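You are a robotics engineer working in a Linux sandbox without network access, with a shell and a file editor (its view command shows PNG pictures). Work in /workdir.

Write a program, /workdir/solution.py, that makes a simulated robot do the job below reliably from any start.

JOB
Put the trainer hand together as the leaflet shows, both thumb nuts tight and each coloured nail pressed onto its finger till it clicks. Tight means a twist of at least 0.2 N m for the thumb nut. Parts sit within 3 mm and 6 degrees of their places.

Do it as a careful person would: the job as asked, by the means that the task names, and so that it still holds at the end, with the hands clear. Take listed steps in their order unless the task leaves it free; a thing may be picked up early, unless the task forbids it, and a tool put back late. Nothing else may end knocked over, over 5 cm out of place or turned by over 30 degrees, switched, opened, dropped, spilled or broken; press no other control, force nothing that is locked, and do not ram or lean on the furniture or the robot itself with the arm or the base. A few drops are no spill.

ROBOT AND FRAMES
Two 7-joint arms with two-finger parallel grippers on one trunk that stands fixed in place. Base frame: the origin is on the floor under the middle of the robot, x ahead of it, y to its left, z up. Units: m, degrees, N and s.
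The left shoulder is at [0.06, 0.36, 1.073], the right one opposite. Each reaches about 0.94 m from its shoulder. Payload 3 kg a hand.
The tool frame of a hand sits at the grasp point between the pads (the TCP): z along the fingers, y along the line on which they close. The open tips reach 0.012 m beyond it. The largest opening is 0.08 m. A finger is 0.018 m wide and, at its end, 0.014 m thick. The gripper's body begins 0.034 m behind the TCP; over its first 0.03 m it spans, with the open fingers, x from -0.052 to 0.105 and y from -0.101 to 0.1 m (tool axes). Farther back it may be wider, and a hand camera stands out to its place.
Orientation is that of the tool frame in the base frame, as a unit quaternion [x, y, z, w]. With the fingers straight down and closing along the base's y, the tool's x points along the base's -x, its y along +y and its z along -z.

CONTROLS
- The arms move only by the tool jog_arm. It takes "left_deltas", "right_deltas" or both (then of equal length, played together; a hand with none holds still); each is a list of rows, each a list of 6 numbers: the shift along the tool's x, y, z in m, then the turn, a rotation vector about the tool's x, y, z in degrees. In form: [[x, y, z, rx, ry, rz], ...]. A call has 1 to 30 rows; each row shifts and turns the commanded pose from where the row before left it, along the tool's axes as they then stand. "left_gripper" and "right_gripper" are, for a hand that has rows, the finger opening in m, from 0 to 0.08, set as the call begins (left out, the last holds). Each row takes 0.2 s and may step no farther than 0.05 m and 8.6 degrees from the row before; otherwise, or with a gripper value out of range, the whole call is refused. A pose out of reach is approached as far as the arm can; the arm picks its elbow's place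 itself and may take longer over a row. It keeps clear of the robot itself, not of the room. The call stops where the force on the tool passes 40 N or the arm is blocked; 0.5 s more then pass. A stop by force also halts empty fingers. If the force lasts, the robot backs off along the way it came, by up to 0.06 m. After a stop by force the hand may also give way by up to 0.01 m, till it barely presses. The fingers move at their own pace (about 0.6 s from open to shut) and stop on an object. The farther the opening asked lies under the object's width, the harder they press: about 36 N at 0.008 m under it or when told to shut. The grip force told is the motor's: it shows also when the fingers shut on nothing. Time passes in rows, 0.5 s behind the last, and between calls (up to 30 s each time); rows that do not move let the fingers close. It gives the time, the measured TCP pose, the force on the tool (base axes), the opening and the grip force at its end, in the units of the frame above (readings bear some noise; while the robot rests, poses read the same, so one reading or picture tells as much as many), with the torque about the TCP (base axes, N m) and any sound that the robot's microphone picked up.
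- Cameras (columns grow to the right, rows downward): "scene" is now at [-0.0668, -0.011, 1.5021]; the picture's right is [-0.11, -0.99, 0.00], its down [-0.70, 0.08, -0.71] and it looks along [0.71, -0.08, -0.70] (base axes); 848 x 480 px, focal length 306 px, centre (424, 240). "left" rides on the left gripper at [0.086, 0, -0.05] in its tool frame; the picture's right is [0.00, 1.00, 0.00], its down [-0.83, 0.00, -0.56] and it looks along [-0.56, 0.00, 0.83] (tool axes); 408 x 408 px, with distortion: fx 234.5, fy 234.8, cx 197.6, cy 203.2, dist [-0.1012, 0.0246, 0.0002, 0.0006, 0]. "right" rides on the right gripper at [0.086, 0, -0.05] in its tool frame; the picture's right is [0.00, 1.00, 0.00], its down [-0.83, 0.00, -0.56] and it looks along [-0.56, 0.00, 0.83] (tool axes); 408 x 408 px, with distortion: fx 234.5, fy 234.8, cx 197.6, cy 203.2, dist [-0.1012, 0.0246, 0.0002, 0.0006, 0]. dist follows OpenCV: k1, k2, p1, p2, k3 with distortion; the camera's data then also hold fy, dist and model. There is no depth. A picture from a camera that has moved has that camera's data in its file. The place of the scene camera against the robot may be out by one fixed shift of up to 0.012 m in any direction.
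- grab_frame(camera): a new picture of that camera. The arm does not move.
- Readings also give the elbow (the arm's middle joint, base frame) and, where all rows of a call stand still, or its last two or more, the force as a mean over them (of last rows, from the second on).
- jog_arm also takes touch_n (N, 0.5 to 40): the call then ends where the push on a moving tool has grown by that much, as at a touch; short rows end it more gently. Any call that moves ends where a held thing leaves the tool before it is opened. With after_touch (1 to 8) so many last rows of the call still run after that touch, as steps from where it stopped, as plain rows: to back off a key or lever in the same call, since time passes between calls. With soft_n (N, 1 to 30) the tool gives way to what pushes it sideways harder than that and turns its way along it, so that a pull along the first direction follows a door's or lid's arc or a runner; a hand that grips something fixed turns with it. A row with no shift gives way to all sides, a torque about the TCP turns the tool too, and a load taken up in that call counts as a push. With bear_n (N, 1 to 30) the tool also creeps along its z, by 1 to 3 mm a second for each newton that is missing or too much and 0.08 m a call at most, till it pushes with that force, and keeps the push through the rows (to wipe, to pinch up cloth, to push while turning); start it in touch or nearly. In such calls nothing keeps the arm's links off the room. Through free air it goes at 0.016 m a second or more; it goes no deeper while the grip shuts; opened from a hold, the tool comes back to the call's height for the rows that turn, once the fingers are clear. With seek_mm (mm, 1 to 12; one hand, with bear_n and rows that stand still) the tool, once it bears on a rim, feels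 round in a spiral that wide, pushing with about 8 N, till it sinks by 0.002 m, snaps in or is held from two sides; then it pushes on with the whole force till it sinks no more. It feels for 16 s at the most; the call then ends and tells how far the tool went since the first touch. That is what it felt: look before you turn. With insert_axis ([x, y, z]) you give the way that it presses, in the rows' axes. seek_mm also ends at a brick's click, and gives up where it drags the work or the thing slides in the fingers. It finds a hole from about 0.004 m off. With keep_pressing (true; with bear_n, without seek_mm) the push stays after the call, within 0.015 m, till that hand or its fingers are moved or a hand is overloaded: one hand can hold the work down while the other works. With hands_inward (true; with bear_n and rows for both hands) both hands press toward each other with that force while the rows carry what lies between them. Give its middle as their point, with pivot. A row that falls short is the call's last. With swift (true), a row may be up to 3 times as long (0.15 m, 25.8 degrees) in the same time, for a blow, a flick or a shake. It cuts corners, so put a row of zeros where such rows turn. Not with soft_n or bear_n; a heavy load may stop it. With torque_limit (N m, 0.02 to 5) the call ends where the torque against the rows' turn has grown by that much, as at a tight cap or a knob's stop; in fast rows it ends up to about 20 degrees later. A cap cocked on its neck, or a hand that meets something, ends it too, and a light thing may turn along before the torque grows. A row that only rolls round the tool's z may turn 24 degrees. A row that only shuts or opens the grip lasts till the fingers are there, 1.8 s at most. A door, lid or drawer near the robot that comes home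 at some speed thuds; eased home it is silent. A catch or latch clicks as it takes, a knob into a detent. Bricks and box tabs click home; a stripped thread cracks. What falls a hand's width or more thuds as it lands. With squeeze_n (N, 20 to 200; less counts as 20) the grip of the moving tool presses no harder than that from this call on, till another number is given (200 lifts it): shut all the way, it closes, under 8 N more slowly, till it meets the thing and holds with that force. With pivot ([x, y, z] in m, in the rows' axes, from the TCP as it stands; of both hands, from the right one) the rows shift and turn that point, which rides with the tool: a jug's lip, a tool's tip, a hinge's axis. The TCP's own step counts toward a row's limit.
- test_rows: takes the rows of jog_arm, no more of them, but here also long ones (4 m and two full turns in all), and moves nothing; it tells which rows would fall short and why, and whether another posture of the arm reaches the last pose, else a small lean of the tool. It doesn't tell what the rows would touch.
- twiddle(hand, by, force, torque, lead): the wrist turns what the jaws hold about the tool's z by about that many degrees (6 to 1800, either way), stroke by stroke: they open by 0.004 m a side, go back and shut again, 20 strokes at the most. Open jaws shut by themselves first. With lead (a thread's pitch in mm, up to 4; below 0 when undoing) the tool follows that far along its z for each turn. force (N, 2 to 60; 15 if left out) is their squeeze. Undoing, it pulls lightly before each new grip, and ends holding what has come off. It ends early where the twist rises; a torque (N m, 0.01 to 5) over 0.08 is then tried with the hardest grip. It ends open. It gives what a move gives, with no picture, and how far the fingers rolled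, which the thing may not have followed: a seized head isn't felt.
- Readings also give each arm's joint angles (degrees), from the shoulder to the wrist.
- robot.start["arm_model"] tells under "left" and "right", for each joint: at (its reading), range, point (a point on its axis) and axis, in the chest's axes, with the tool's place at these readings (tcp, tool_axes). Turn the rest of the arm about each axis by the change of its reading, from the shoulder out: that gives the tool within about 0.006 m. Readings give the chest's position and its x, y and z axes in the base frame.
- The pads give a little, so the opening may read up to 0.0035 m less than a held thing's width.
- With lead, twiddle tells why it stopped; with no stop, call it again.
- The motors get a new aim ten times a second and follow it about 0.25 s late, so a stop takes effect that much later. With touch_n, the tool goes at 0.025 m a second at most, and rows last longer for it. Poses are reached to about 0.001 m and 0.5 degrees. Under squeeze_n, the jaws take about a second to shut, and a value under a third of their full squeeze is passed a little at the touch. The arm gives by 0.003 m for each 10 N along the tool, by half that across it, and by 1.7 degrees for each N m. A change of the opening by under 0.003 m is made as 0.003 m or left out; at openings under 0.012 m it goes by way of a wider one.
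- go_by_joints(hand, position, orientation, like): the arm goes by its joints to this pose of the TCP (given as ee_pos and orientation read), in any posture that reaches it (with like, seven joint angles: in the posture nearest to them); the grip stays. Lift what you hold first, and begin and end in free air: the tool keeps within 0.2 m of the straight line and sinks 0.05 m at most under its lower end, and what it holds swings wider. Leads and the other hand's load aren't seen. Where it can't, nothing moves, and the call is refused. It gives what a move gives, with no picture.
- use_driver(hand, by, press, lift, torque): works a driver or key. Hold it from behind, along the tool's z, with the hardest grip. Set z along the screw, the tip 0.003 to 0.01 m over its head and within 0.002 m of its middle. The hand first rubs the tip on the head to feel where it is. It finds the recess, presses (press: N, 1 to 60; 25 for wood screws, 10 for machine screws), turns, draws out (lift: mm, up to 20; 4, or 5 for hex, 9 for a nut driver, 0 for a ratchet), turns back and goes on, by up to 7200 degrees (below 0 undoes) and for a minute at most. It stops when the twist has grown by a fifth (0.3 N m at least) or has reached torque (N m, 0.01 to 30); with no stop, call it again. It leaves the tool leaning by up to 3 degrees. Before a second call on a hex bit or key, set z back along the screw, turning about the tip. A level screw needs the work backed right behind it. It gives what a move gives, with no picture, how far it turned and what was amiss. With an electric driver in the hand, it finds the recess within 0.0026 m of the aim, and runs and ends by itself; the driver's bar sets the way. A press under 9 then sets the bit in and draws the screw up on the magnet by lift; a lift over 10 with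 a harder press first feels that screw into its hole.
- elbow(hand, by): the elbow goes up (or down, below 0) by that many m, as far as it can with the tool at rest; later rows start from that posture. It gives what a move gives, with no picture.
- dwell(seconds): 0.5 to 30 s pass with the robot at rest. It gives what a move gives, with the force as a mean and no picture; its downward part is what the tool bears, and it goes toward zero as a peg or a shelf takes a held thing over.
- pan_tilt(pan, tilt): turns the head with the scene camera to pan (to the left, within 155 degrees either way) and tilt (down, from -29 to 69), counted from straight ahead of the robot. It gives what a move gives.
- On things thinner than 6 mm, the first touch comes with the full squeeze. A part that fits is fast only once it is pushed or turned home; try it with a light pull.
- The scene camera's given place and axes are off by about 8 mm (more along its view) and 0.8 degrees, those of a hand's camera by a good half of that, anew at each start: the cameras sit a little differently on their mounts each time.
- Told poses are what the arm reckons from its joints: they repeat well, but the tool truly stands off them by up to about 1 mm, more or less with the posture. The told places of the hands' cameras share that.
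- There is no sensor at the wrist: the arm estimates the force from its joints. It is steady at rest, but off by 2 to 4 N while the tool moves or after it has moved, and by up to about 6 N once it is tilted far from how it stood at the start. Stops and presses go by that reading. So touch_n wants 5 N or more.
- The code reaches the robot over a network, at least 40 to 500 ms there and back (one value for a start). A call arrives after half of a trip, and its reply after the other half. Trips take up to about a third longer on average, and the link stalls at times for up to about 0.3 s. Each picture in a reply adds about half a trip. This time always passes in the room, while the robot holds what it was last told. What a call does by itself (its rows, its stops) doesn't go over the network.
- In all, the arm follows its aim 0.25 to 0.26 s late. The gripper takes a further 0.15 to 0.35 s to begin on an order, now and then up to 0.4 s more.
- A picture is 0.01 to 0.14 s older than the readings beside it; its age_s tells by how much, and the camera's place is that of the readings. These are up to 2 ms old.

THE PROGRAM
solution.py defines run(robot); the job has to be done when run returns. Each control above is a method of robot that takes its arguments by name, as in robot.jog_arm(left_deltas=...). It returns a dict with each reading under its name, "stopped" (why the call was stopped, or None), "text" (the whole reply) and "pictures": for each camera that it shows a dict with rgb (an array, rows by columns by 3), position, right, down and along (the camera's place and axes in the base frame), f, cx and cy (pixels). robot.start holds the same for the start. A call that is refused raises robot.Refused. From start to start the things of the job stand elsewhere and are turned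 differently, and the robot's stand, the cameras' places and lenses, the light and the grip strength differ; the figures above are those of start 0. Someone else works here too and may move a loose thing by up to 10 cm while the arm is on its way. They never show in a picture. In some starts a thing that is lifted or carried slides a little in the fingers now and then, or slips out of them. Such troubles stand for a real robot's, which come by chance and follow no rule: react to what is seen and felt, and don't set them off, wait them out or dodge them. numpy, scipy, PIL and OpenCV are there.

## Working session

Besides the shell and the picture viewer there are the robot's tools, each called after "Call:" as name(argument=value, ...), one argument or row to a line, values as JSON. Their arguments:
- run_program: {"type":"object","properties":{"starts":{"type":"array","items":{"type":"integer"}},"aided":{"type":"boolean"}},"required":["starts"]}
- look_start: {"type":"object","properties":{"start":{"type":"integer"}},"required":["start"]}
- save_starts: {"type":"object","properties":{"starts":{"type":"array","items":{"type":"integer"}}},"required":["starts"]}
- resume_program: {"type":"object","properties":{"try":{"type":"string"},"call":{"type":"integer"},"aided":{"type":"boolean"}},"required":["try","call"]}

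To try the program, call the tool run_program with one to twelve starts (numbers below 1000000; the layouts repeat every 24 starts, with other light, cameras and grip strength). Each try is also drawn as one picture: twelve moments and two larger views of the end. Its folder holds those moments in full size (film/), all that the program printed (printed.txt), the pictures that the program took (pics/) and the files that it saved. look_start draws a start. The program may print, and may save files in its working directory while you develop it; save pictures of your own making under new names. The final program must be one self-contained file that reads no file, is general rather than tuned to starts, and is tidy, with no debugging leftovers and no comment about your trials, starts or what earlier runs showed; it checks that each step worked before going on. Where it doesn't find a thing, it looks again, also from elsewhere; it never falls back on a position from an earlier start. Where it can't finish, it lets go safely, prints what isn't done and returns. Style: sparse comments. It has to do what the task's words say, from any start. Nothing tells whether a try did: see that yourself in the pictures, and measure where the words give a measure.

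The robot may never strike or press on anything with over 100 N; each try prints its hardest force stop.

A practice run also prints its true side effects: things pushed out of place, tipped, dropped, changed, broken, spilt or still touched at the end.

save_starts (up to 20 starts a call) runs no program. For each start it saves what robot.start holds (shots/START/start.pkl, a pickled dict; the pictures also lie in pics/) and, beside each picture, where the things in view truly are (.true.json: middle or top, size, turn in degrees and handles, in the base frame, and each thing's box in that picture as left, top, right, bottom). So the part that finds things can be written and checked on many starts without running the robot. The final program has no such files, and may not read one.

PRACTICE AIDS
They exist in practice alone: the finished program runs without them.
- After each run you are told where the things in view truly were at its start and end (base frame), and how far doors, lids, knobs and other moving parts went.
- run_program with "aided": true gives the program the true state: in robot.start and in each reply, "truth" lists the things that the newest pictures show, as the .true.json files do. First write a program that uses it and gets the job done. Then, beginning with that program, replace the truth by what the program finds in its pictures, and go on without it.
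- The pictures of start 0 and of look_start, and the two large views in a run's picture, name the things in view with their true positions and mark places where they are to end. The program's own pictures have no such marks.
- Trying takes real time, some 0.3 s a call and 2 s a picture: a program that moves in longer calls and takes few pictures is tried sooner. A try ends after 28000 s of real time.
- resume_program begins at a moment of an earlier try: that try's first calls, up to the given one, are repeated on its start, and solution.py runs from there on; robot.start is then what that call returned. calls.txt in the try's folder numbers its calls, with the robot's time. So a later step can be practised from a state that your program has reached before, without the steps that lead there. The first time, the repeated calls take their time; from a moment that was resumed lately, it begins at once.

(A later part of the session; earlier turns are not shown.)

```bash
cd /workdir && cat src/50_plan.py
```

```text
# ---------------------------------------------------------------- room for the gripper

REAR = 0.925
MOST_TILT = 46


def lattice(x0, x1, y0, y1, z0, z1, step):
    """Points all over the faces of a box."""
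    axes = [np.linspace(a, b, int(np.ceil((b - a) / step)) + 1) for a, b in ((x0, x1), (y0, y1), (z0, z1))]
    points = np.stack(np.meshgrid(*axes), -1).reshape(-1, 3)
    return points[((points == (x0, y0, z0)) | (points == (x1, y1, z1))).any(1)] * MM


def both_jaws(points):
    return np.vstack([points, points * (1, -1, 1)]), np.repeat([0.5, -0.5], len(points))


TIPS = both_jaws(np.vstack([lattice(-9, 9, 0, 14, 12.4, 12.4, 3), lattice(-9, 9, 0, 14.5, -5, 8, 4.6)]))
KNUCKLES = both_jaws(np.vstack([lattice(-10, 10, 11, 18 + k, -10 - 1.4 * k, -10 - 1.4 * k, 7) for k in (0, 4, 8)]))
BODY = np.vstack([lattice(-21, 21, -101, 101, -34, -34, 8), lattice(-32, 32, -101, 101, -90, -44, 12),
                  lattice(-52, -30, -20, 20, -82, -43, 11), lattice(72, 110, -16, 16, -85, -47, 10),
                  lattice(-55, 75, -55, 55, -260, -100, 45)])


@functools.lru_cache(maxsize=200)
def top_view(shape, placed):
    """The first cell of a placed shape and the heights of its top from there on."""
    T = np.frombuffer(placed).reshape(4, 4)
    cells = (put(T, shape.corners)[:, :2] - Relief.ORIGIN) / MM
    first = np.floor(cells.min(0)).astype(int)
    heights = np.zeros(np.ceil(cells.max(0)).astype(int) - first + 1, np.float32)
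    for solid in shape.solids:
        cells = (put(T, solid.corners)[:, :2] - Relief.ORIGIN) / MM - first
        window = tuple(slice(int(a), int(b) + 1) for a, b in zip(cells.min(0), cells.max(0)))
        xy = (np.mgrid[window].reshape(2, -1).T + first) * MM + Relief.ORIGIN
        enter, leave = solid.pierce(put(inv(T), np.c_[xy, np.full(len(xy), 2.0)]), -T[2, :3])
        heights[window] = np.maximum(heights[window], np.where(enter < leave, 2.0 - enter, 0).reshape(heights[window].shape))
    return first, heights


class Relief:
    """Heights on a millimetre grid. The back of the table, behind these things and the left-out ones, counts as taken."""

    ORIGIN, SIZE = np.array([0.35, -0.8]), (800, 1600)

    def __init__(self, things, left_out=()):
        x, y = (start + np.arange(n) * MM for start, n in zip(self.ORIGIN, self.SIZE))
        H = np.full(self.SIZE, TABLE, np.float32)
        for shape, T in things:
            (i, j), heights = top_view(shape, T.tobytes())
            window = H[max(i, 0):i + len(heights), max(j, 0):j + heights.shape[1]]
            if window.shape == heights.shape:
                np.maximum(window, heights, out=window)
        last = np.where(H > TABLE + MM, x[:, None], 0).max(0)
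        for points in (put(T, shape.corners) for shape, T in left_out):
            last = np.maximum(last, points[:, 0].max() * (y > points[:, 1].min()) * (y < points[:, 1].max()))
        wedge = TABLE + np.minimum(1.6 * (x[:, None] - np.maximum(REAR, ndimage.maximum_filter1d(last, 121) + 0.02)), 0.33)
        H = np.maximum(H, wedge.astype(np.float32))
        self.layers = {m: cv2.dilate(H, cv2.getStructuringElement(cv2.MORPH_ELLIPSE, (2 * m + 1,) * 2)) for m in (1, 3, 6)}
        self.layers[0] = H

    def under(self, points, margin=0):
        cells = np.clip(np.rint((points[..., :2] - self.ORIGIN) / MM).astype(np.int32), 0, np.array(self.SIZE) - 1)
        return self.layers[margin][cells[..., 0], cells[..., 1]]

    def room(self, poses, points, margin, sides=0, gaps=0):
        """How far each pose could sink before one of these points touches."""
        least = np.empty(len(poses))
        gaps = np.broadcast_to(gaps, len(poses))
        for k in range(0, len(poses), 500):
            T = poses[k:k + 500]
            spread = (gaps[k:k + 500, None] * sides)[..., None] * T[:, None, :3, 1]
            world = points @ T[:, :3, :3].transpose(0, 2, 1) + T[:, None, :3, 3] + spread
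            least[k:k + 500] = (world[..., 2] - self.under(world, margin)).min(1)
        return least

    def jaw_room(self, poses, gaps, margin=1):
        return np.minimum(self.room(poses, TIPS[0], margin, TIPS[1], gaps),
                          self.room(poses, KNUCKLES[0], max(margin, 3), KNUCKLES[1], gaps) - MM)

    def tool_room(self, poses, gaps, margin=1):
        return np.minimum(self.jaw_room(poses, gaps, margin), self.room(poses, BODY, 6) - 2 * MM)

    def jaw_play(self, poses, widths, plays):
        """The widest play that the jaws have around a part, the room under the tool, and a cost for both."""
        room = self.jaw_room(poses, widths + plays[0] * MM)
        free = np.flatnonzero(room > 0.3 * MM)
        room[free] = np.minimum(room[free], self.room(poses[free], BODY, 6) - 2 * MM)
        play, free = np.full(len(poses), float(plays[0])), np.flatnonzero(room > 0.3 * MM)
        cost = np.where(room > 0.3 * MM, 0.9 * np.maximum(2.5 - room / MM, 0) + 1.2 * len(plays), np.inf)
        for wider, margin in [(p, 1) for p in plays[1:]] + [(plays[-1], 3)]:
            free = free[self.jaw_room(poses[free], widths[free] + wider * MM, margin) > np.minimum(room[free], 2 * MM) - 0.2 * MM]
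            play[free] = wider
            cost[free] -= 1.2
        return play * MM, room, cost


# ---------------------------------------------------------------- grips

SINKS = {12: 3, 11.5: 2.2, 11: 1.5, 10: 0.8, 8.5: 0.3, 7: 0, 5: 0}


@functools.lru_cache(maxsize=None)
def grips(shape):
    """Every way to pinch a shape: the tool's poses in its frame, the widths, the costs, and which hold it square."""
    pitches = np.array([turn(Y, pitch) for pitch in np.arange(0, 360, 7.5)])[:, None]
    poses, rows = [], []
    for (k, (*point, closing, width, cost)), sign, roll in itertools.product(
            enumerate(shape.pinches + shape.rough), (1, -1), (0, 8, -8, 16, -16)):
        ahead, skew = X if closing[2] else -Z, abs(np.sin(np.radians(roll))) * width / 2
        frame = pose(np.array(point) * MM, np.c_[np.cross(sign * closing, ahead), sign * closing, ahead])
        sinks = np.array([turn(X, roll) @ pose((0, 0, (skew - sink) * MM)) for sink in SINKS])
        poses.append((frame @ pitches @ sinks).reshape(-1, 4, 4))
        square = k < len(shape.pinches) and (roll == 0 or shape in NAILS.values())
        rows += [((width + 0.05 * abs(roll)) * MM, cost + 0.35 * abs(roll) + c, square) for c in SINKS.values()] * len(pitches)
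    G, (widths, costs, square) = np.vstack(poses), np.array(rows).T
    return G, widths, costs, square > 0


def fouls(shape, G, gap):
    """Whether the gripper at G would run into the part that it is to take."""
    points = put(G, np.vstack([BODY, TIPS[0] + np.outer(TIPS[1], Y) * gap]))
    low, high = shape.corners.min(0) - 0.005, shape.corners.max(0) + 0.005
    near = np.flatnonzero(((points > low) & (points < high)).all(1))
    return (near < len(BODY)).any() or any((points[near] @ solid.normals.T < solid.offsets).all(1).any() for solid in shape.pieces)


def lean(T):
    return np.degrees(np.arccos(np.clip(-T[..., 2, 2], -1, 1)))


def leaned(arm, target, degrees, yaw):
    """A downward rotation whose top leans toward the arm's shoulder."""
    return turn(unit(np.cross(Z, arm.shoulder - target)), degrees) @ turn(Z, yaw) @ DOWN


def strain(arm, T, per_degree=0.05):
    """A cost for leaning the tool, twisting the wrist and stretching the arm."""
    stretch, _, twist = arm.stance(T)
    cost = per_degree * lean(T) + np.maximum(lean(T) - 25, 0) / 6 + np.maximum(stretch - 0.69, 0) / 0.008
    cost += twist / 150 + np.maximum(twist - 120, 0) / 15
    return np.where(arm.reaches(T, 0.002) & (lean(T) < MOST_TILT), cost, np.inf)


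@dataclass
class Hold:
    """A grip on a part. G is the tool's pose in the part's frame, start its pose in the room as the jaws shut."""
    arm: Arm
    part: Part
    G: np.ndarray
    width: float
    cost: float
    square: bool = True
    start: np.ndarray = None
    opening: float = 0.0
    room: float = 0.0


@dataclass
class Release:
    """Where a held part is let go (seen from its seat, if it goes there), and how much wider than it the jaws open."""
    goal: np.ndarray
    play: float
    cost: float


def holds(arm, part, relief):
    """The ways in which an arm can take a part from where it lies, best first."""
    G, widths, costs, square = grips(part.shape)
    T = part.T @ G
    costs = costs + strain(arm, T)
    G, T, widths, costs, square = (column[np.isfinite(costs)] for column in (G, T, widths, costs, square))
    for tried in part.tried:
        costs += 2.5 * (np.abs(G - tried)[:, :3, :3].max((1, 2)) < 0.1) * (np.abs(G - tried)[:, :3, 3].max(1) < 0.004)
    play, room, tight = relief.jaw_play(T, widths, (4, 7, 12))
    return [Hold(arm, part, G[i], widths[i], costs[i] + tight[i], square[i], T[i], widths[i] + play[i], room[i])
            for i in np.argsort(costs + tight)[:min(1500, np.isfinite(tight).sum())] if not fouls(part.shape, G[i], widths[i] + 0.002)]


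def ways_in(part):
    """Poses, in the frame of its seat, from which a part drops into place, with costs."""
    if part.is_finger:
        return [(flat(0, 0, lift) @ turn(Y, -tip_up), cost) for lift, tip_up, cost in ((2, 3, 0), (3.5, 8, 1), (5, 12, 4))]
    if part.is_nail:
        return [(ALONE, 0)]
    lifts = [THREAD] if part.shape is NUT else [0.5, 4, 8, 12, 16, 20]
    return [(flat(0, 0, lift, spin), 0.4 * (lift - lifts[0])) for spin in part.shape.spins for lift in lifts]


def best_release(options, base, relief):
    """Of several holds on one part, the one that best puts it in its place, and how."""
    options = [hold for hold in options if hold.square]
    if not options:
        return None
    arm, part, G = options[0].arm, options[0].part, np.array([hold.G for hold in options])[:, None]
    ways, costs = (np.array(column) for column in zip(*ways_in(part)))
    T = base @ part.seat @ ways @ G
    total = np.array([hold.cost for hold in options])[:, None] + costs
    total += strain(arm, T, 0.3 if part.is_nail or part.shape is NUT else 0.05)
    if part.is_nail:
        total[lean(T) > 17] = np.inf
    if part.is_finger:
        total += 1.5 * (G[..., 0, 0] > 0)  # the camera would not see the eye
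    able, play = np.isfinite(total), np.zeros(total.shape)
    widths = np.array([hold.width for hold in options])[np.nonzero(able)[0]]
    play[able], _, tight = relief.jaw_play(T[able], widths, (3, 6))
    total[able] += tight
    i, k = np.unravel_index(total.argmin(), total.shape)
    return (options[i], Release(ways[k], play[i, k], total[i, k])) if np.isfinite(total[i, k]) else None


# ---------------------------------------------------------------- putting a part down for a new grip

def flat_places(scene, relief, shape, margin=8):
    """Level poses of a part on flat ground that is free for some mm around."""
    low, high = shape.corners.min(0) / MM - margin, shape.corners.max(0) / MM + margin
    feet = lattice(low[0], high[0], low[1], high[1], 0, 0, 9) - shape.centre * (1, 1, 0)
    places = np.array([turn(Z, yaw) for yaw in range(0, 360, 30)])[:, None].repeat(15 * 41, 1)
    places[..., :2, 3] = np.stack(np.meshgrid(np.linspace(0.57, 0.85, 15), np.linspace(-0.5, 0.5, 41)), -1).reshape(-1, 2)
    places = places.reshape(-1, 4, 4)
    world = feet @ places[:, :3, :3].transpose(0, 2, 1) + places[:, None, :3, 3]
    places[:, 2, 3] = relief.under(world).min(1)
    even = (relief.under(world, 6).max(1) < places[:, 2, 3] + MM) & (places[:, 2, 3] < TABLE + 0.016)
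    return places[even & scene.on_table(world).all(1)] @ pose(-shape.centre * (1, 1, 0))


def rights_itself(shape):
    """The tilt, in degrees, from which a part still falls upright."""
    return 62 if shape is NUT else 55 if shape in NAILS.values() else 42 if shape in FINGERS.values() else 40


def needs_turning(hold):
    return lean(hold.G) > 120


def put_downs(hold, places, relief, near, upright):
    """Ways to leave a held part, upright or else as it is held, best first, each with the pose it ends in."""
    shape, found = hold.part.shape, []
    axis, angle = unit(tilt_of(hold.G) + 1e-6 * X), lean(hold.G)
    tilts = {max(angle - most, 0) for most in (35, 29, 23, 12, 0)} if upright else {90 * round(angle / 90), angle}
    for tilt in sorted(tilts):
        if upright and tilt > rights_itself(shape):
            continue
        tipped = about(shape.centre, turn(axis, -tilt))
        goals = places @ raised(tipped, MM - put(tipped, shape.corners)[:, 2].min())
        cost = strain(hold.arm, goals @ hold.G) + np.linalg.norm(goals[:, :2, 3] - near[:2], axis=1) / 0.08 + 0.12 * tilt * upright
        order = np.argsort(cost)[:min(500, np.isfinite(cost).sum())]
        play = 0.012 if tilt > 40 else 0.006
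        drop = np.maximum(2 - relief.tool_room(goals[order] @ hold.G, hold.width + play, 3) / MM, 0)
        found += [(Release(raised(goals[k], d * MM), play, hold.cost + cost[k] + 0.5 * d), (places if upright else goals)[k])
                  for k, d in zip(order, drop) if d < (6 if tilt > 20 else 10)]
    return sorted(found, key=lambda way: way[0].cost)


def clash(hold, G, width):
    """Whether jaws at G would run into those of a hold."""
    tips = put(inv(hold.G) @ G, TIPS[0] + np.outer(TIPS[1], Y) * (width + 0.004))
    x, y, z = np.abs(tips[:, 0]), np.abs(tips[:, 1]) - hold.width / 2, tips[:, 2]
    return ((x < 0.0108) & (y > -0.002) & (y < 0.02) & (z < 0.0145)).any()


def counter_hold(hold, taker):
    """The best grip from the part's top with which the other arm can take it over, face to face."""
    G, widths, costs, square = grips(hold.part.shape)
    able = square & (G[:, :3, 2] @ hold.G[:3, 2] < -0.95) & (lean(G) < 16)
    G, widths, costs = G[able], widths[able], costs[able]
    twist = taker.stance(giving_pose(hold.arm) @ inv(hold.G) @ G)[2]
    costs = costs + twist / 60 + 0.1 * lean(G)
    for i in np.argsort(costs):
        if twist[i] < 140 and not clash(hold, G[i], widths[i]):
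            return Hold(taker, hold.part, G[i], widths[i], costs[i])
    return None


def giving_pose(arm):
    return flat(655, 7 * arm.sign, 950) @ turn(X, -90 * arm.sign) @ DOWN


# ---------------------------------------------------------------- moving a part with shut jaws

@dataclass
class Nudge:
    """The shut tool sets out from start and moves by shift; the part is then expected at result."""
    arm: Arm
    start: np.ndarray
    shift: np.ndarray
    result: np.ndarray
    cost: float


def is_clear(scene, relief, part, shift):
    """Whether a part can slide that far."""
    halfway = [(a + b) / 2 for solid in part.shape.solids for a, b in itertools.combinations(solid.corners[::7], 2)]
    points = put(part.T, np.vstack([part.shape.corners, *halfway]))
    way = points + np.linspace(0, 1, 15)[:, None, None] * shift
    room = (points[:, 2] - relief.under(way, 1)).min(1)
    return room.min() > min(room[0], 0) - 0.0015 and scene.on_table(way[-1]).all()


def wipe(arms, part, shift, result, relief, by_edge=False):
    """The best way to stand the shut jaws on top of a part and draw it along; by their rear edge alone they tip it."""
    corners, ahead = put(part.T, part.shape.points), unit(shift)
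    top = corners[corners[:, 2] > corners[:, 2].max() - 0.004]
    point = np.r_[(top[:, :2].min(0) + top[:, :2].max(0)) / 2, top[:, 2].max()]
    best = None
    for arm in arms:
        yaws = heading(ahead) + np.arange(0, 360, 90 if by_edge else 15)
        T = np.array([leaned(arm, point, tilt, yaw) for tilt in range(0, 41, 4) for yaw in yaws])
        tips = TIPS[0] @ T[:, :3, :3].transpose(0, 2, 1)
        lowest = tips[..., 2] < tips[..., 2].min(1, keepdims=True) + MM
        middle = (tips * lowest[..., None]).sum(1) / lowest.sum(1)[:, None]
        rear = np.where(lowest, (tips - middle[:, None]) @ ahead, 0).min(1)
        T[:, :3, 3] = point - middle + np.outer(0.0005 - rear if by_edge else np.minimum(-0.0045 - rear, 0), ahead)
        room = np.min([relief.tool_room(pose(t * shift) @ T, 0) for t in (0, 0.5, 1)], 0)
        cost = np.where(room > 0.0015, strain(arm, T, 0.15) + strain(arm, pose(shift) @ T) + np.maximum(5 - room / MM, 0), np.inf)
        if cost.min() < (best.cost if best else np.inf):
            best = Nudge(arm, T[cost.argmin()], shift, result, cost.min())
    return best


def roll_over(scene, arms, part, relief):
    """A nudge that tips a part from its side onto its underside."""
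    up = part.T[:3, 2]
    ahead = unit(-up * (1, 1, 0))
    if abs(up[2]) > 0.4 or 90 not in part.shape.rests or not is_clear(scene, relief, part, 0.017 * ahead):
        return None
    result = pose(0.013 * ahead) @ about(part.centre, turn(np.cross(Z, ahead), 90)) @ part.T
    return wipe(arms, part, 0.014 * ahead, result, relief, by_edge=True)


def free_shifts(scene, part, relief):
    """The slides that a part has room for: along and across itself or the board near it."""
    board = min(scene.boards.values(), key=lambda T: np.linalg.norm(T[:3, 3] - part.centre), default=ALONE)
    angles = np.r_[heading(part.T[:3, 0]) + np.arange(0, 360, 45), heading(board[:3, 0]) + np.arange(0, 360, 90)]
    shifts = [distance * turn(Z, angle)[:3, 0] for distance in (0.012, 0.025, 0.05, 0.08, 0.105) for angle in angles]
    return [shift for shift in shifts if is_clear(scene, relief, part, shift)]


def draw_clear(scene, arms, part, relief, to_beat=np.inf):
    """A nudge after which a hold costs less than to_beat; failing all holds, one that opens a way toward the robot."""
    def grasping(arm, moved):
        return min((hold.cost for hold in holds(arm, moved, relief) if hold.cost < to_beat), default=np.inf)

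    def nearing(arm, moved):
        ends = [moved.centre + shift for shift in [0] + free_shifts(scene, moved, relief)]
        gain = np.linalg.norm(part.centre - arm.shoulder) - np.linalg.norm(ends - arm.shoulder, axis=1).min()
        return (0.1 - min(gain, 0.1)) / 0.004 if gain > 0.03 and to_beat == np.inf else np.inf

    nudges = [wipe(arms, part, shift, pose(shift) @ part.T, relief) for shift in free_shifts(scene, part, relief)]
    for onward in (grasping, nearing):
        best, least = None, np.inf
        for nudge in filter(None, nudges):
            cost = nudge.cost + np.linalg.norm(nudge.shift) / 0.012
            if cost < least:
                cost += onward(nudge.arm, part.put_at(nudge.result))
            if cost < least:
                best, least = nudge, cost
        if best:
            return best
    return None


# ---------------------------------------------------------------- where the base has to stand

def base_shift(scene, arms):
    """How to slide the base so that the upright tool reaches its studs and finger tips."""
    shifts = np.stack(np.meshgrid(np.arange(-0.15, 0.03, 0.005), np.arange(-0.1, 0.101, 0.005), [0]), -1).reshape(-1, 3)
    shifts = np.vstack([np.zeros(3), shifts])
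    cost = np.linalg.norm(shifts, axis=1) / 0.04 + 1.5 * shifts.any(1)
    for part in scene.parts:
        T = np.tile(DOWN, (len(shifts), 1, 1))
        T[:, :3, 3] = put(scene.base @ part.seat, part.shape.centre + 0.011 * Z) + shifts
        leans = [np.maximum(arm.stance(T)[0] - 0.696, 0) / 0.0036 for arm in arms]
        bringer = leans[int(part.T is not None and part.centre[1] < 0)]
        if part.shape is NUT:
            cost += 2.5 * np.min(leans, 0) + 0.1 * bringer
        else:
            cost += np.minimum((0.4 if part.is_nail else 0.06) * bringer, 5)
        if part.shape in (CUSHION, PALM, BACK):
            cost += 2 * np.maximum(bringer - 14, 0)
    corners = put(scene.base, BASE.extras[0].corners)
    fixed, loose = (Relief(things).layers[0] > TABLE + MM for things in (scene.boards.items(), scene.loose()))
    distance = ndimage.distance_transform_edt(~loose)

    def swept(margin, *moves):
        ring = (np.vstack([corners + move for move in moves])[:, 1::-1] - Relief.ORIGIN[::-1]) / MM
        mask = cv2.fillConvexPoly(np.zeros(Relief.SIZE, np.uint8), cv2.convexHull(np.rint(ring).astype(np.int32)), 1)
        return cv2.dilate(mask, np.ones((2 * margin + 1,) * 2, np.uint8)) > 0

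    new, best = ~swept(4, 0), (np.inf, np.zeros(3))
    for k in np.argsort(cost):
        moved = corners + shifts[k]
        if cost[k] >= best[0]:
            break
        if k and (moved[:, 0] < np.polyval(scene.edge, moved[:, 1]) + 0.003).any():
            continue
        way = swept(3, 0, shifts[k]) & new
        if not (way & fixed).any():
            crowding = max(24 - distance[swept(0, shifts[k])].min(), 0) / 4
            best = min(best, (cost[k] + crowding + 0.02 * (way & loose).sum(), shifts[k]), key=lambda pair: pair[0])
    return best[1]
```

```bash
cd /workdir && cat dev/trace.py dev/res.py dev/sub.py dev/x5base.py dev/x5.py dev/fin.py; ls dev runs
```

```text
# ======== dev tracer
import pickle as _pk, time as _tm, traceback as _tb
_ORIG={'trainer hand base':(12.5,31,-37),'hand cushion':(0,-18.7,-4.8),'trainer palm':(5.7,-17.1,-11),'trainer hand back':(5.7,-17.1,-5.5),'wrist cuff':(0,0,-10.4),'thumb nut':(0,0,-7)}
_SH={'trainer hand base':BASE,'hand cushion':CUSHION,'trainer palm':PALM,'trainer hand back':BACK,'wrist cuff':CUFF,'thumb nut':NUT,'trainer thumb':FINGERS[68,10.2],'trainer medium finger':FINGERS[82,8.75],'trainer long finger':FINGERS[96,8.75],'trainer short finger':FINGERS[66,8.75]}
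for _n,_L in (('trainer thumb',68),('trainer medium finger',82),('trainer long finger',96),('trainer short finger',66)): _ORIG[_n]=(-(_L-7.5)/2,0,-7.4)
for _c in NAILS: _ORIG[_c+' trainer nail']=(-4.7,0,-2.8); _SH[_c+' trainer nail']=NAILS[_c]
class _S: f=None; n=0; t=0; truth=[]; rec=[]; depth=0; job=None; fit=None; states=[]
def _say(*a):
    _S.f.write('%4d %5.0f '%(_S.n,_S.t)+' '*_S.depth+' '.join(str(x) for x in a)+'\n'); _S.f.flush()
def _v(x,k=1): return '('+','.join('%.*f'%(k,v) for v in x)+')'
def _vs_truth(shape,T):
    ts=[t for t in _S.truth if _SH.get(t['name']) is shape]
    if not ts: return ''
    if T is None: return 'true '+' '.join(_v(np.array(t['centre'])/MM,0)+'t%d'%t['tilt'] for t in ts)
    cs=[put(T,-np.array(_ORIG[t['name']])*MM) for t in ts]; k=int(np.argmin([np.linalg.norm(c-t['centre']) for c,t in zip(cs,ts)])); t=ts[k]
    ex=-90 if ('finger' in t['name'] or t['name']=='trainer thumb' or 'nail' in t['name']) else 0
    dy=wrap(heading(T[:3,0])-t['yaw']-ex); dy=0 if shape is NUT else wrap(2*dy)/2 if shape is CUFF else dy
    return 'err'+_v((cs[k]-t['centre'])/MM)+' yaw%.1f tilt %.0f/%d'%(dy,np.degrees(np.arccos(np.clip(T[2,2],-1,1))),t['tilt'])
class _Spy:
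    def __init__(s,r): s.r=r; s.start=r.start; s.Refused=r.Refused
    def __getattr__(s,name):
        def call(**k):
            try: r=getattr(s.r,name)(**k)
            except s.r.Refused as e: _say('REFUSED',name,e); raise
            _S.n+=1; _S.t=r.get('time_s',_S.t)
            if r.get('truth') and r.get('pictures'): _S.truth=r['truth']
            _S.rec.append((name,k,{a:({c:{x:y for x,y in p.items() if x!='rgb'} for c,p in b.items()} if a=='pictures' else b) for a,b in r.items() if a!='text'}))
            if r.get('stopped') or r.get('heard') or name=='twiddle':
                h=k.get('hand') or ('left' if 'left_deltas' in k else 'right')
                _say('~',name,{a:b for a,b in k.items() if a in('touch_n','bear_n','by')},str(r.get('stopped')).split('; the commanded')[0].replace('the force on the tool changed by as much as was asked','touch').replace('stopped in ','')[:130],'HEARD '+str(r['heard']) if r.get('heard') else '','F',_v(r[h+'_force'],0),'z%.1f'%(r[h+'_ee_pos'][2]*1000-740),'gap%.1f'%(r[h+'_finger_gap']*1000),[b for a,b in r.items() if 'went' in a or 'rolled' in a])
            return r
        return call
_fit_init=Fit.__init__
def _init(s,*a,**k): _fit_init(s,*a,**k); _S.fit=s; _S.fits.append(s)
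_S.fits=[]; Fit.__init__=_init
def _state(j):
    sc=j.scene
    return dict(edge=sc.edge,base=sc.base,boards=[sc.boards[b] for b in BOARDS],parts=[(p.T,p.last,p.mounted,list(p.tried),p.placed,p.fast) for p in sc.parts],eyes=[(a.eye.on_tool,a.eye.mount,a.eye.datum,a.eye.white) for a in j.arms],aims=[a.aim for a in j.arms],shoulders=[a.shoulder for a in j.arms],active=j.arms.index(j.active))
def _hold(h): return '%s %s G%s lean%.0f/%.0f open%.0f room%.1f c%.1f%s'%(h.part.name,h.arm.side[0],_v(h.G[:3,3]/MM,0),lean(h.start) if h.start is not None else -1,lean(h.G),(h.opening-h.width)/MM,h.room/MM,h.cost,'' if h.square else ' unsquare')
def _wrap(name,pre=None,post=None):
    old=getattr(Job,name)
    def new(j,*a,**k):
        if name in('mount','inspect','pick','look_in_hand','bring','put_down'): _S.states.append((name,getattr(a[0],'name',None) or a[0].part.name,_S.n,_state(j),getattr(a[0],'G',None)))
        c=pre(j,*a) if pre else None
        if isinstance(c,str): _say(name,c)
        _S.depth+=1; _S.fits=[]
        try: r=old(j,*a,**k)
        except Exception as e: _S.depth-=1; _say(name,'!!',type(e).__name__,e); raise
        _S.depth-=1
        if post: _say(name,post(j,r,c,*a))
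        return r
    setattr(Job,name,new)
def _insp(j,r,c,p,*a):
    f=[f for f in _S.fits if f.T is p.T] or sorted([f for f in _S.fits if hasattr(f,'merit')],key=lambda f:-f.merit)[:1]
    s='%s %s '%(p.name,r)+('score%.2f n%d area%.0f '%(f[0].score,f[0].count,f[0].area) if f else '')+_vs_truth(p.shape,p.T if r else None)
    if r:
        m=j.misplacement(p)
        riv=[g.merit for g in _S.fits if hasattr(g,'merit') and (g.shape is not p.shape or g.T[:3,2]@p.T[:3,2]<.7)]
        s+=' seat(%.1f,%.1f,%.1f)'%(m[0]/MM,m[1]/MM,m[2]) if m[0]<.02 else ' at'+_v(p.centre/MM,0)+(' gap%.2f'%(f[0].merit-max(riv)) if riv and f else '')
    return s
def _hand(j,r,G,h):
    d=log(G@inv(h.G)); f=_S.fits[0]
    return 'score%s n%d moved%s%s '%('/'.join('%.2f'%g.score for g in _S.fits),f.count,_v(d[:3]/MM),_v(np.degrees(d[3:])))+_vs_truth(h.part.shape,h.arm.at@inv(h.G))
_wrap('mount',lambda j,p:p.name)
_wrap('inspect',None,_insp)
_wrap('pick',lambda j,h:_hold(h))
_wrap('grasp',lambda j,h,T:'look score%.2f n%d corr%s'%(_S.fit.score,_S.fit.count,_v((T[:3,3]-h.start[:3,3])/MM)),lambda j,r,c,h,T:'gap%.1f F%s'%(h.arm.gap/MM,_v(h.arm.force,0)))
_wrap('look_in_hand',lambda j,h:h.G,_hand)
_wrap('place',lambda j,h,r:'lift%.1f lean%.0f play%.0f c%.1f'%(r.goal[2,3]/MM,lean(j.scene.base@h.part.seat@r.goal@h.G),r.play/MM,r.cost))
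_wrap('thread',lambda j,a,T,h:(_S.fit.score,_S.fit.count,_aim(j,a,T)),lambda j,r,c,a,T,h:'%s off%s F%s | hover base %.2f n%d %s'%(r,_v((a.arm.at[:3,3]-T[:3,3])/MM),_v(a.arm.force,0),*c))
def _tp(t):
    extra=-90 if ('finger' in t['name'] or t['name']=='trainer thumb' or 'nail' in t['name']) else 0
    return pose(t['centre'])@turn(Z,t['yaw']+extra)@flat(*_ORIG[t['name']])
def _true(shape,near):
    ts=[t for t in _S.truth if _SH.get(t['name']) is shape]
    return min(ts,key=lambda t:np.linalg.norm(near-t['centre'])) if ts else None
def _aim(j,h,T):
    # true miss (seat frame) if the tool goes to T, from the truth in the last picture
    p=h.part; seat=j.scene.base@p.seat; mid=put(seat,p.shape.centre); t=_true(p.shape,mid); host=p.host.shape if p.host else BASE; u=_true(host,mid)
    if t is None or u is None or _S.looked is None: return ''
    goal=_tp(u)@inv(p.host.drawn if p.host else ALONE)@p.drawn
    now=_tp(t)[:3,3]+T[:3,3]-_S.looked[h.arm.side]
    return 'miss'+_v((seat[:3,:3].T@(now-goal[:3,3]))[:2]/MM)
_S.looked={}
_look=Arm.look
def _lk(a): _S.looked[a.side]=a.at[:3,3].copy(); return _look(a)
Arm.look=_lk
_wrap('press_on',lambda j,h:(_S.fit.score,_S.fit.count,_aim(j,h,j.scene.base@h.part.seat@h.G)),lambda j,r,c,h:'%s fast=%s off%s F%s | hover base %.2f n%d %s'%(r,h.part.fast,_v(put(inv(j.scene.base@h.part.seat),(h.arm.at@inv(h.G))[:3,3])/MM),_v(h.arm.force,0),*c))
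def _pr(j,r,c,a,force,free,floor):
    o=put(inv(j.scene.base@a.load.part.seat),(a.at@inv(a.load.G))[:3,3])/MM if a.load else (a.at[:3,3]-(0,0,floor))/MM
    return 'to%d at%s F%.1f h%.1f'%(force,_v(o),a.force[2]-free,o[2]+.285*(a.force[2]-free))
_wrap('press',None,_pr)
_wrap('press_home',None,lambda j,r,c,n:str(r))
_wrap('nudge',lambda j,p,n:'%s %s shift%s lean%.0f c%.1f'%(p.name,n.arm.side[0],_v(n.shift/MM,0),lean(n.start),n.cost))
_wrap('track_base',None,lambda j,r,c,v:'%s score%.2f n%d '%(r,_S.fit.score,_S.fit.count)+_vs_truth(BASE,j.scene.base))
_wrap('calibrate',None,lambda j,r,c,v:'%s score%.2f mount%s '%(r,_S.fit.score,_v(v[0].eye.mount[:3,3]/MM))+_vs_truth(BASE,j.scene.base))
_wrap('feel_table',None,lambda j,r,c,a:'%.1f'%(a.eye.datum[2,3]/MM))
_wrap('survey',None,lambda j,r,c:'edge %s missing %s shift %s'%(_v(j.scene.edge,3),[p.name for p in j.scene.parts if p.T is None],_v(base_shift(j.scene,j.arms)/MM,0)))
_wrap('put_down',lambda j,h:_hold(h),lambda j,r,c,h:'at'+_v(h.part.centre/MM,0))
_wrap('hand_over',lambda j,h:'',lambda j,r,c,h:_hold(r))
_wrap('tighten',None,lambda j,r,c,n:str(r))
_wrap('recover',lambda j,*a:'')
_wrap('draw_base_near',None,lambda j,r,c:'rest '+_v(base_shift(j.scene,j.arms)/MM,0))
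_wrap('bring'); _wrap('review')
_job_init=Job.__init__
def _ji(j,r): _job_init(j,r); _S.job=j; _hook(j)
Job.__init__=_ji
def _hook(j): pass
def _restore(j,st):
    sc=j.scene; sc.edge,sc.base=st['edge'],st['base']; sc.boards=dict(zip(BOARDS,st['boards']))
    for p,(T,last,m,tried,*r) in zip(sc.parts,st['parts']):
        p.T,p.last,p.mounted,p.tried=T,last,m,list(tried)
        if r: p.placed,p.fast=r
    for a,e,aim,sh in zip(j.arms,st['eyes'],st['aims'],st['shoulders']): a.eye.on_tool,a.eye.mount,a.eye.datum,a.eye.white=e; a.aim=aim; a.shoulder=sh; a.read(a.reply)
    j.active=j.arms[st['active']]
_run=run
def run(robot):
    _S.f=open('trace.txt','w'); _S.truth=robot.start.get('truth') or []; t0=_tm.process_time()
    if len(robot.start.get('pictures',{}))<3:
        st=robot.dwell(seconds=.5); st['pictures']={h:robot.grab_frame(camera=h)['pictures'][h] for h in ('left','right')}; st['arm_model']={h:{'point':[[.06,y,0]]} for h,y in (('left',.36),('right',-.36))}; robot.start=st
    try: _run(_Spy(robot))
    except Exception: _say(_tb.format_exc()); print(_tb.format_exc()[-400:])
    finally:
        _pk.dump(dict(start={a:b for a,b in robot.start.items() if a!='text'},rec=_S.rec,states=_S.states),open('rec.pkl','wb'))
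        print('sim %.0f s, cpu %.0f s, calls %d'%(_S.t,_tm.process_time()-t0,_S.n))
# usage: python3 dev/res.py RUN CALL  -> dev/_state.py (restores the job's state at that call)
import pickle,sys,base64,zlib
d=pickle.load(open(f'/workdir/runs/{sys.argv[1]}/rec.pkl','rb')); n=int(sys.argv[2])
st=[x for x in d['states'] if x[2]<=n][-1]; print(st[:3])
open('/workdir/dev/_state.py','w').write(f"import base64,zlib\n_ST=_pk.loads(zlib.decompress(base64.b64decode({base64.b64encode(zlib.compress(pickle.dumps(st[3])))!r})))\ndef _hook(j): _restore(j,_ST)\nJob.survey=lambda j:None\nJob.draw_base_near=lambda j:None\n")
import os; os.chdir('/workdir')
def sub(f,a,b,n=1):
    s=open(f).read(); assert s.count(a)>=1,(f,a); assert n==0 or s.count(a)==1,('many',f,a); open(f,'w').write(s.replace(a,b))
def block(f,a,b,new):
    s=open(f).read(); i=s.index(a); j=s.index(b,i+1) if b else len(s); open(f,'w').write(s[:i]+new+s[j:])

_G=np.array([[1.0, 0.0, 0.0, 0.002], [0.0, -1.0, 0.0, 0.0], [0.0, 0.0, -1.0, 0.012799999999999999], [0.0, 0.0, 0.0, 1.0]])
def _setup(j):
    arm=j.arms[1]; nail=[p for p in j.scene.parts if p.name=='red nail'][0]
    h=Hold(arm,nail,_G,.0152,0); arm.load=h; nail.T=None; arm.settled=8
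    return arm,nail,h,j.scene.base@nail.seat
def _truth(j,h):
    h.arm.look(); f=h.part.host; mid=put(j.scene.base@f.seat,f.shape.centre); t=_true(f.shape,mid); u=_true(PALM,mid); n=_true(h.part.shape,mid)
    S=_tp(u)@inv(f.host.drawn)@f.drawn; O=inv(S)@_tp(t); N=inv(_tp(t)@inv(f.drawn)@h.part.drawn)@_tp(n)
    return 'eye%s y%.0f t%d | nail%s y%.0f t%d'%(_v(O[:3,3]/MM),heading(O[:3,0]),t['tilt'],_v(N[:3,3]/MM),heading(N[:3,0]),n['tilt'])
def _asm(j): _exp(j,*_setup(j))
Job.assemble=_asm; Job.leave=lambda j:None
def _exp(j,arm,nail,h,S):
    at=lambda x,y,z,yaw=0: S@flat(0,0,0,yaw)@flat(x,y,z)@h.G
    now=lambda: put(inv(S),(arm.at@inv(h.G))[:3,3])/MM
    yaw=lambda: '%.2f'%heading((inv(S)@arm.at@inv(h.G))[:3,0])
    short=lambda: _truth(j,h).replace('eye','').replace('nail','')
    arm.fly(at(0,0,15)); print(_v(now()),yaw())
    for k in range(4): arm.jog([[.00004,0,0,0,0,.04]]*30); print(' tiny',_v(now()),yaw(),end='')
    print(); arm.resync(); arm.fly(at(0,0,25)); arm.fly(at(0,0,15)); arm.fly(at(0,0,10))
    rng=np.random.default_rng(1)
    for k in range(10):
        g=np.r_[rng.uniform(-3,3,2),7]; arm.fly(at(0,0,12)); T=at(*g); arm.fly(T); s=''
        for i in range(6):
            s+=_v(now()-g); arm.go(pose(T[:3,3]-arm.at[:3,3])@arm.aim)
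        print(s)
    for x,y in ((2.9,-.4),(3.4,-.4),(3.9,-.4)):
        arm.fly(at(x,y,9)); T=at(x,y,5.5); arm.fly(T)
        for i in range(6):
            if np.linalg.norm((T-arm.at)[:2,3])>.0003: arm.go(pose(T[:3,3]-arm.at[:3,3])@arm.aim)
        print('at',_v(now()),short())
        arm.load=None; arm.set_jaws(.019); t=short(); print('  open',arm.reply.get('heard'),t)
        arm.go(at(x,y,2.3),rest=2); arm.set_jaws(0); print('  shut',_v(now()),short())
        if int(t.split('t')[-1])>5: break
    for x in (x-1,x-2,x-3):
        arm.go(at(x,y,2.3),rest=2); print('  slid',_v(now()),short()); arm.set_jaws(.019); print('  open',short()); arm.set_jaws(0)
# true seat errors over time (aided runs): python3 dev/fin.py RUN
exec(open('/workdir/dev/rp.py').read())
def eye_err(truth):
    b=[t for t in truth if t['name']=='trainer hand base']
    if not b: return {}
    B=true_pose(b[0]); out={}
    for p in PARTS:
        for t in truth:
            if _SH.get(t['name']) is p.shape:
                c=put(inv(B@p.seat),t['centre'])+np.array(_ORIG[t['name']])*MM
                if np.linalg.norm(c[:2])<.012 and abs(c[2])<.009:
                    O=inv(B@p.seat)@true_pose(t); dy=wrap(heading(O[:3,0])); dy=0 if p.shape is NUT else wrap(2*dy)/2 if p.shape is CUFF else dy
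                    out[p.name]=(np.linalg.norm(c[:2])/MM,c[2]/MM,dy,t['tilt'],np.linalg.norm(O[:2,3])/MM if p.shape is not CUFF else 0)
    return out
PARTS=Scene().parts
if __name__=='__main__':
  for d in sorted(glob.glob(f'/workdir/runs/{sys.argv[1]}_start*'),key=lambda d:int(d.split('start')[1])):
    rec=pickle.load(open(d+'/rec.pkl','rb'))['rec']; last={}; ev=[]
    for i,(n,k,r) in enumerate(rec):
        if n=='grab_frame' and r.get('truth'):
            for name,e in eye_err(r['truth']).items():
                if 'finger' in name or name=='thumb':
                    off=e[4]>3.6
                    if name in last and (last[name][4]>3.6)!=off and e[3]<4 and abs(e[1])<1.5: ev.append('%s %s@%d'%(name[:5],'OFF' if off else 'on',i+1))
                    if e[3]>=4 or abs(e[1])>=1.5: continue
                last[name]=e
    worst=max(last.items(),key=lambda x:x[1][0])
    print(d.split('/')[-1],len(last),'worst %s %.1f'%(worst[0],worst[1][0]),'| bad:',[(n,*[round(float(v),1) for v in e]) for n,e in last.items() if e[0]>2.6 or abs(e[1])>1.8 or abs(e[2])>4.5 or e[4]>3.6],ev)
dev:
_replay.py
_state.py
c1.py
e1.py
e10.py
e11.py
e2.py
e3.py
e4.py
e5.py
e6.py
e7.py
e8.py
e9.py
fin.py
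fingerfit.py
geo.py
handfit.py
hist.py
lib0.py
m1.py
m2.py
m3.py
m4.py
mont.py
nailfit.py
nails.py
off.py
only.py
poses5.pkl
replay.py
res.py
rp.py
shapes_fit.py
sub.py
sum.py
t1.py
t10.py
t11.py
t12.py
t13.py
t14.py
t15.py
t16.py
t17.py
t18.py
t2.py
t3.py
t4.py
t5.py
t6.py
t7.py
t8.py
t9.py
tl.py
tl2.py
trace.py
v5.pkl
x1.py
x2.py
x3.py
x4.py
x5.py
x5base.py
xlib.py

runs:
002_start1
004_start0
005_start0
006_start0
007_start0
008_start0
009_start13
010_start13
011_start13
011_start37
012_start13
013_start13
014_start13
015_start13
016_start13
017_start0
017_start10
017_start14
017_start16
017_start17
017_start19
017_start2
017_start23
017_start3
017_start5
017_start7
017_start8
018_start2
019_start13
019_start2
020_start10
020_start13
020_start17
020_start19
020_start2
020_start7
021_start2
022_start0
022_start17
022_start2
022_start21
022_start3
022_start5
022_start8
023_start1
023_start13
023_start2
023_start21
023_start22
023_start5
023_start8
024_start2
025_start2
026_start48
026_start51
026_start53
026_start55
026_start56
026_start60
026_start62
026_start64
026_start65
026_start67
026_start68
026_start71
027_start2
028_start67
029_start67
030_start67
031_start67
032_start67
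033_start67
034_start67
035_start67
036_start67
037_start67
```

```bash
cd /workdir; echo ------; cat dev/sum.py
```

```text
------
# one block per run: oddities of the trace and true final errors
import sys,glob,re
for d in sorted(glob.glob(f'/workdir/runs/{sys.argv[1]}_start*'),key=lambda d:int(d.split('start')[1])):
    n=int(d.split('start')[1]); L=open(d+'/trace.txt').read().split('\n')
    print('==',n,'layout',n%24,'|',' | '.join(open(d+'/printed.txt').read().strip().split('\n')[-2:]))
    out=[]
    for l in L:
        if re.search(r'(pick|place|hand_over|put_down|review|nudge) !!|bring !! Lost|inspect .* False|thread False|press_on False|fast=False|press_home|tighten False|REFUSED|Traceback|Error|thud|crack|pop|nudge |put_down at|hand_over \w|blocked|40 N|track_base False|calibrate False|missing \[.+\]',l): out.append(re.sub(r'\s+',' ',l.strip())[:int(sys.argv[2]) if len(sys.argv)>2 else 90])
    print('\n'.join('   '+o for o in out))
```

```bash
cd /workdir && grep -n -B3 -A12 "mount cushion" runs/026_start65/trace.txt | cut -c1-220 | head -50; echo; awk '$1>=440 && $1<=462' runs/026_start68/trace.txt | cut -c1-200; echo; awk '$1>=575 && $1<=600' runs/026_start71/trace.txt | cut -c1-200
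```

```text
12-  49   107  grasp gap9.9 F(2,2,1)
13-  57   119  track_base True score0.85 n767 err(-0.5,-2.0,0.0) yaw0.9 tilt 0/0
14-  57   119 draw_base_near rest (0,0,0)
15:  57   119 mount cushion
16-  61   123  inspect cushion True score0.92 n456 area5506 err(0.8,2.1,-0.3) yaw0.9 tilt 0/0 at(835,288,759) gap0.04
17-  61   123   pick cushion l G(0,24,16) lean0/0 open7 room2.4 c5.7
18-  63   125    grasp look score0.91 n289 corr(-0.5,-1.2,-0.0)
19-  66   130    grasp gap53.1 F(0,0,0)
20-  67   132   place lift12.0 lean0 play6 c11.0
21-  69   134    ~ jog_arm {} row 4 (left hand): the held thing left the tool  F (2,1,0) z111.9 gap35.2 []
22-  69   134   place !! Trouble the part slipped out of the grip
23-  69   134  bring !! Trouble the part slipped out of the grip
24-  69   134  recover 
25-  78   144  inspect cushion True score0.95 n460 area5523 err(0.7,0.2,0.2) yaw0.2 tilt 0/0 at(812,263,760) gap0.04
26-  78   144   pick cushion l G(0,-22,13) lean15/15 open12 room5.7 c3.5
27-  80   147   pick !! Trouble the cushion has moved

 442   802  inspect rear nut True score0.82 n208 area500 err(-0.4,0.2,0.1) yaw0.0 tilt 28/27 at(740,72,752) gap0.13
 442   802   pick rear nut l G(1,2,17) lean14/15 open12 room5.2 c2.2
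 444   805    grasp look score0.73 n109 corr(-0.0,0.7,-0.2)
 447   809    grasp gap24.6 F(0,2,0)
 448   810   place lift6.5 lean15 play6 c7.8
 451   816    look_in_hand score0.56/0.56/0.56 n79 moved(0.4,0.1,0.6)(-1.0,-0.8,0.0) err(1.0,0.4,1.4) yaw0.0 tilt 1/2
 451   816   place !! Trouble the base has moved
 451   816  bring !! Trouble the base has moved
 451   816  recover 
 453   820   ~ jog_arm {} row 13 (left hand): the held thing left the tool HEARD thud F (0,2,1) z176.6 gap0.0 []
 453   820  recover !! TypeError <lambda>() takes 1 positional argument but 2 were given
 453   820 mount !! TypeError <lambda>() takes 1 positional argument but 2 were given
 453   820 Traceback (most recent call last):

 578  1269     track_base True score0.46 n630 err(-0.2,-0.9,0.0) yaw-0.0 tilt 0/0
 578  1269    inspect index finger True score0.85 n290 area1049 err(-0.3,0.6,0.2) yaw-0.1 tilt 3/0 seat(0.9,0.1,3.3)
 578  1269   pick red nail r G(-1,0,12) lean14/15 open12 room11.3 c5.2
 580  1276    grasp look score0.87 n49 corr(2.3,0.4,0.0)
 583  1280    grasp gap14.9 F(-1,-2,2)
 584  1282   place lift0.0 lean15 play6 c11.2
 587  1288    look_in_hand score0.66/0.66/0.69 n25 moved(-0.0,-0.0,-0.1)(0.1,-1.1,0.1) err(-0.7,-1.2,-0.1) yaw-0.6 tilt 1/1
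 587  1288   place !! Trouble the base has moved
 587  1288  bring !! Trouble the base has moved
 587  1288  recover 
 593  1300   track_base True score0.52 n613 err(0.1,-0.3,0.0) yaw-0.1 tilt 0/0
 593  1300   put_down red nail r G(-1,0,13) lean14/14 open12 room11.3 c5.2
 598  1317   put_down at(630,150,743)
```

```bash
cd /workdir && awk '$1>=80 && $1<=130' runs/026_start65/trace.txt | cut -c1-240; echo; grep -h "hover base" runs/026_start*/trace.txt | sed 's/.*hover base//' | awk '{print $1,$2}' | sort -n | head -30 | tr '\n' ';'; echo; grep -h "track_base" runs/026_start*/trace.txt | sed 's/.*score//' | awk '{print $1,$2}' | sort -n | head -40 | tr '\n' ';'
```

```text
  80   147   pick !! Trouble the cushion has moved
  80   147  bring !! Trouble the cushion has moved
  80   147  recover 
  85   152  inspect cushion True score0.90 n459 area5468 err(0.7,-0.2,-0.1) yaw0.2 tilt 0/0 at(812,263,760) gap0.04
  85   152   pick cushion l G(0,20,13) lean0/0 open12 room7.6 c0.8
  87   154    grasp look score0.94 n283 corr(-0.7,1.4,-0.1)
  90   159    grasp gap53.4 F(1,-0,2)
  91   160   place lift12.0 lean0 play6 c6.4
  94   167    look_in_hand score0.60/0.59/0.59 n278 moved(-0.1,0.4,0.4)(0.5,0.0,0.2) err(0.6,0.2,0.0) yaw1.0 tilt 0/0
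  96   170     ~ jog_arm {'touch_n': 7} row 3 (left hand): touch  F (-0,0,1) z88.1 gap53.4 []
  98   176     ~ jog_arm {'bear_n': 8} row 2 (left hand): the force on the tool passed its limit at 40 N (the readings are from after the stop)  F (1,2,0) z32.0 gap53.4 [[-0.0002, 0.0016, -0.0555]]
  99   177    thread True off(-0.0,1.7,0.7) F(0,1,0) | hover base 0.80 n229 miss(-2.9,1.4)
 106   187   track_base True score0.81 n677 err(-0.3,-0.6,0.0) yaw1.0 tilt 0/0
 106   187  inspect cushion True score0.95 n421 area4699 err(0.3,-0.5,1.1) yaw0.7 tilt 0/0 seat(0.3,1.3,1.4)
 106   187 mount palm
 110   191  inspect palm True score0.83 n524 area7806 err(-0.1,1.1,-0.1) yaw0.9 tilt 0/0 at(820,375,765) gap0.46
 110   191   pick palm l G(0,51,16) lean8/8 open12 room3.2 c1.0
 112   193    grasp look score0.70 n359 corr(-0.6,-0.0,0.1)
 115   198    grasp gap51.7 F(-0,0,1)
 116   200   place lift4.0 lean8 play6 c3.7
 119   207    look_in_hand score0.51/0.49/0.49 n190 moved(-0.3,0.7,0.1)(0.3,-0.3,-0.2) err(0.2,-0.5,0.4) yaw0.9 tilt 0/0
 121   212    thread True off(-0.1,0.2,-0.2) F(0,0,-0) | hover base 0.00 n0 miss(-1.0,0.6)
 128   222   track_base True score0.77 n763 err(-0.3,-0.2,0.0) yaw1.0 tilt 0/0
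 128   222  inspect palm True score0.83 n502 area6422 err(0.4,0.2,0.6) yaw0.3 tilt 1/0 seat(1.0,0.9,0.6)
 128   222 mount thumb

0.00 n0;0.00 n0;0.00 n0;0.00 n0;0.00 n0;0.00 n0;0.00 n0;0.00 n0;0.00 n0;0.00 n0;0.00 n1;0.16 n13;0.27 n292;0.29 n331;0.38 n275;0.40 n365;0.41 n297;0.43 n321;0.44 n336;0.44 n406;0.45 n223;0.45 n251;0.45 n321;0.47 n287;0.48 n213;0.49 n202;0.49 n226;0.51 n279;0.51 n399;0.52 n228;
0.39 n502;0.42 n457;0.43 n641;0.45 n515;0.45 n697;0.46 n491;0.46 n630;0.46 n654;0.47 n435;0.47 n439;0.47 n565;0.47 n605;0.47 n689;0.47 n746;0.47 n776;0.48 n398;0.48 n528;0.48 n534;0.48 n627;0.49 n408;0.49 n492;0.49 n557;0.49 n585;0.49 n629;0.49 n630;0.50 n522;0.50 n677;0.51 n565;0.51 n585;0.51 n633;0.52 n353;0.52 n404;0.52 n452;0.52 n459;0.52 n511;0.52 n541;0.52 n546;0.52 n568;0.52 n613;0.52 n633;
```

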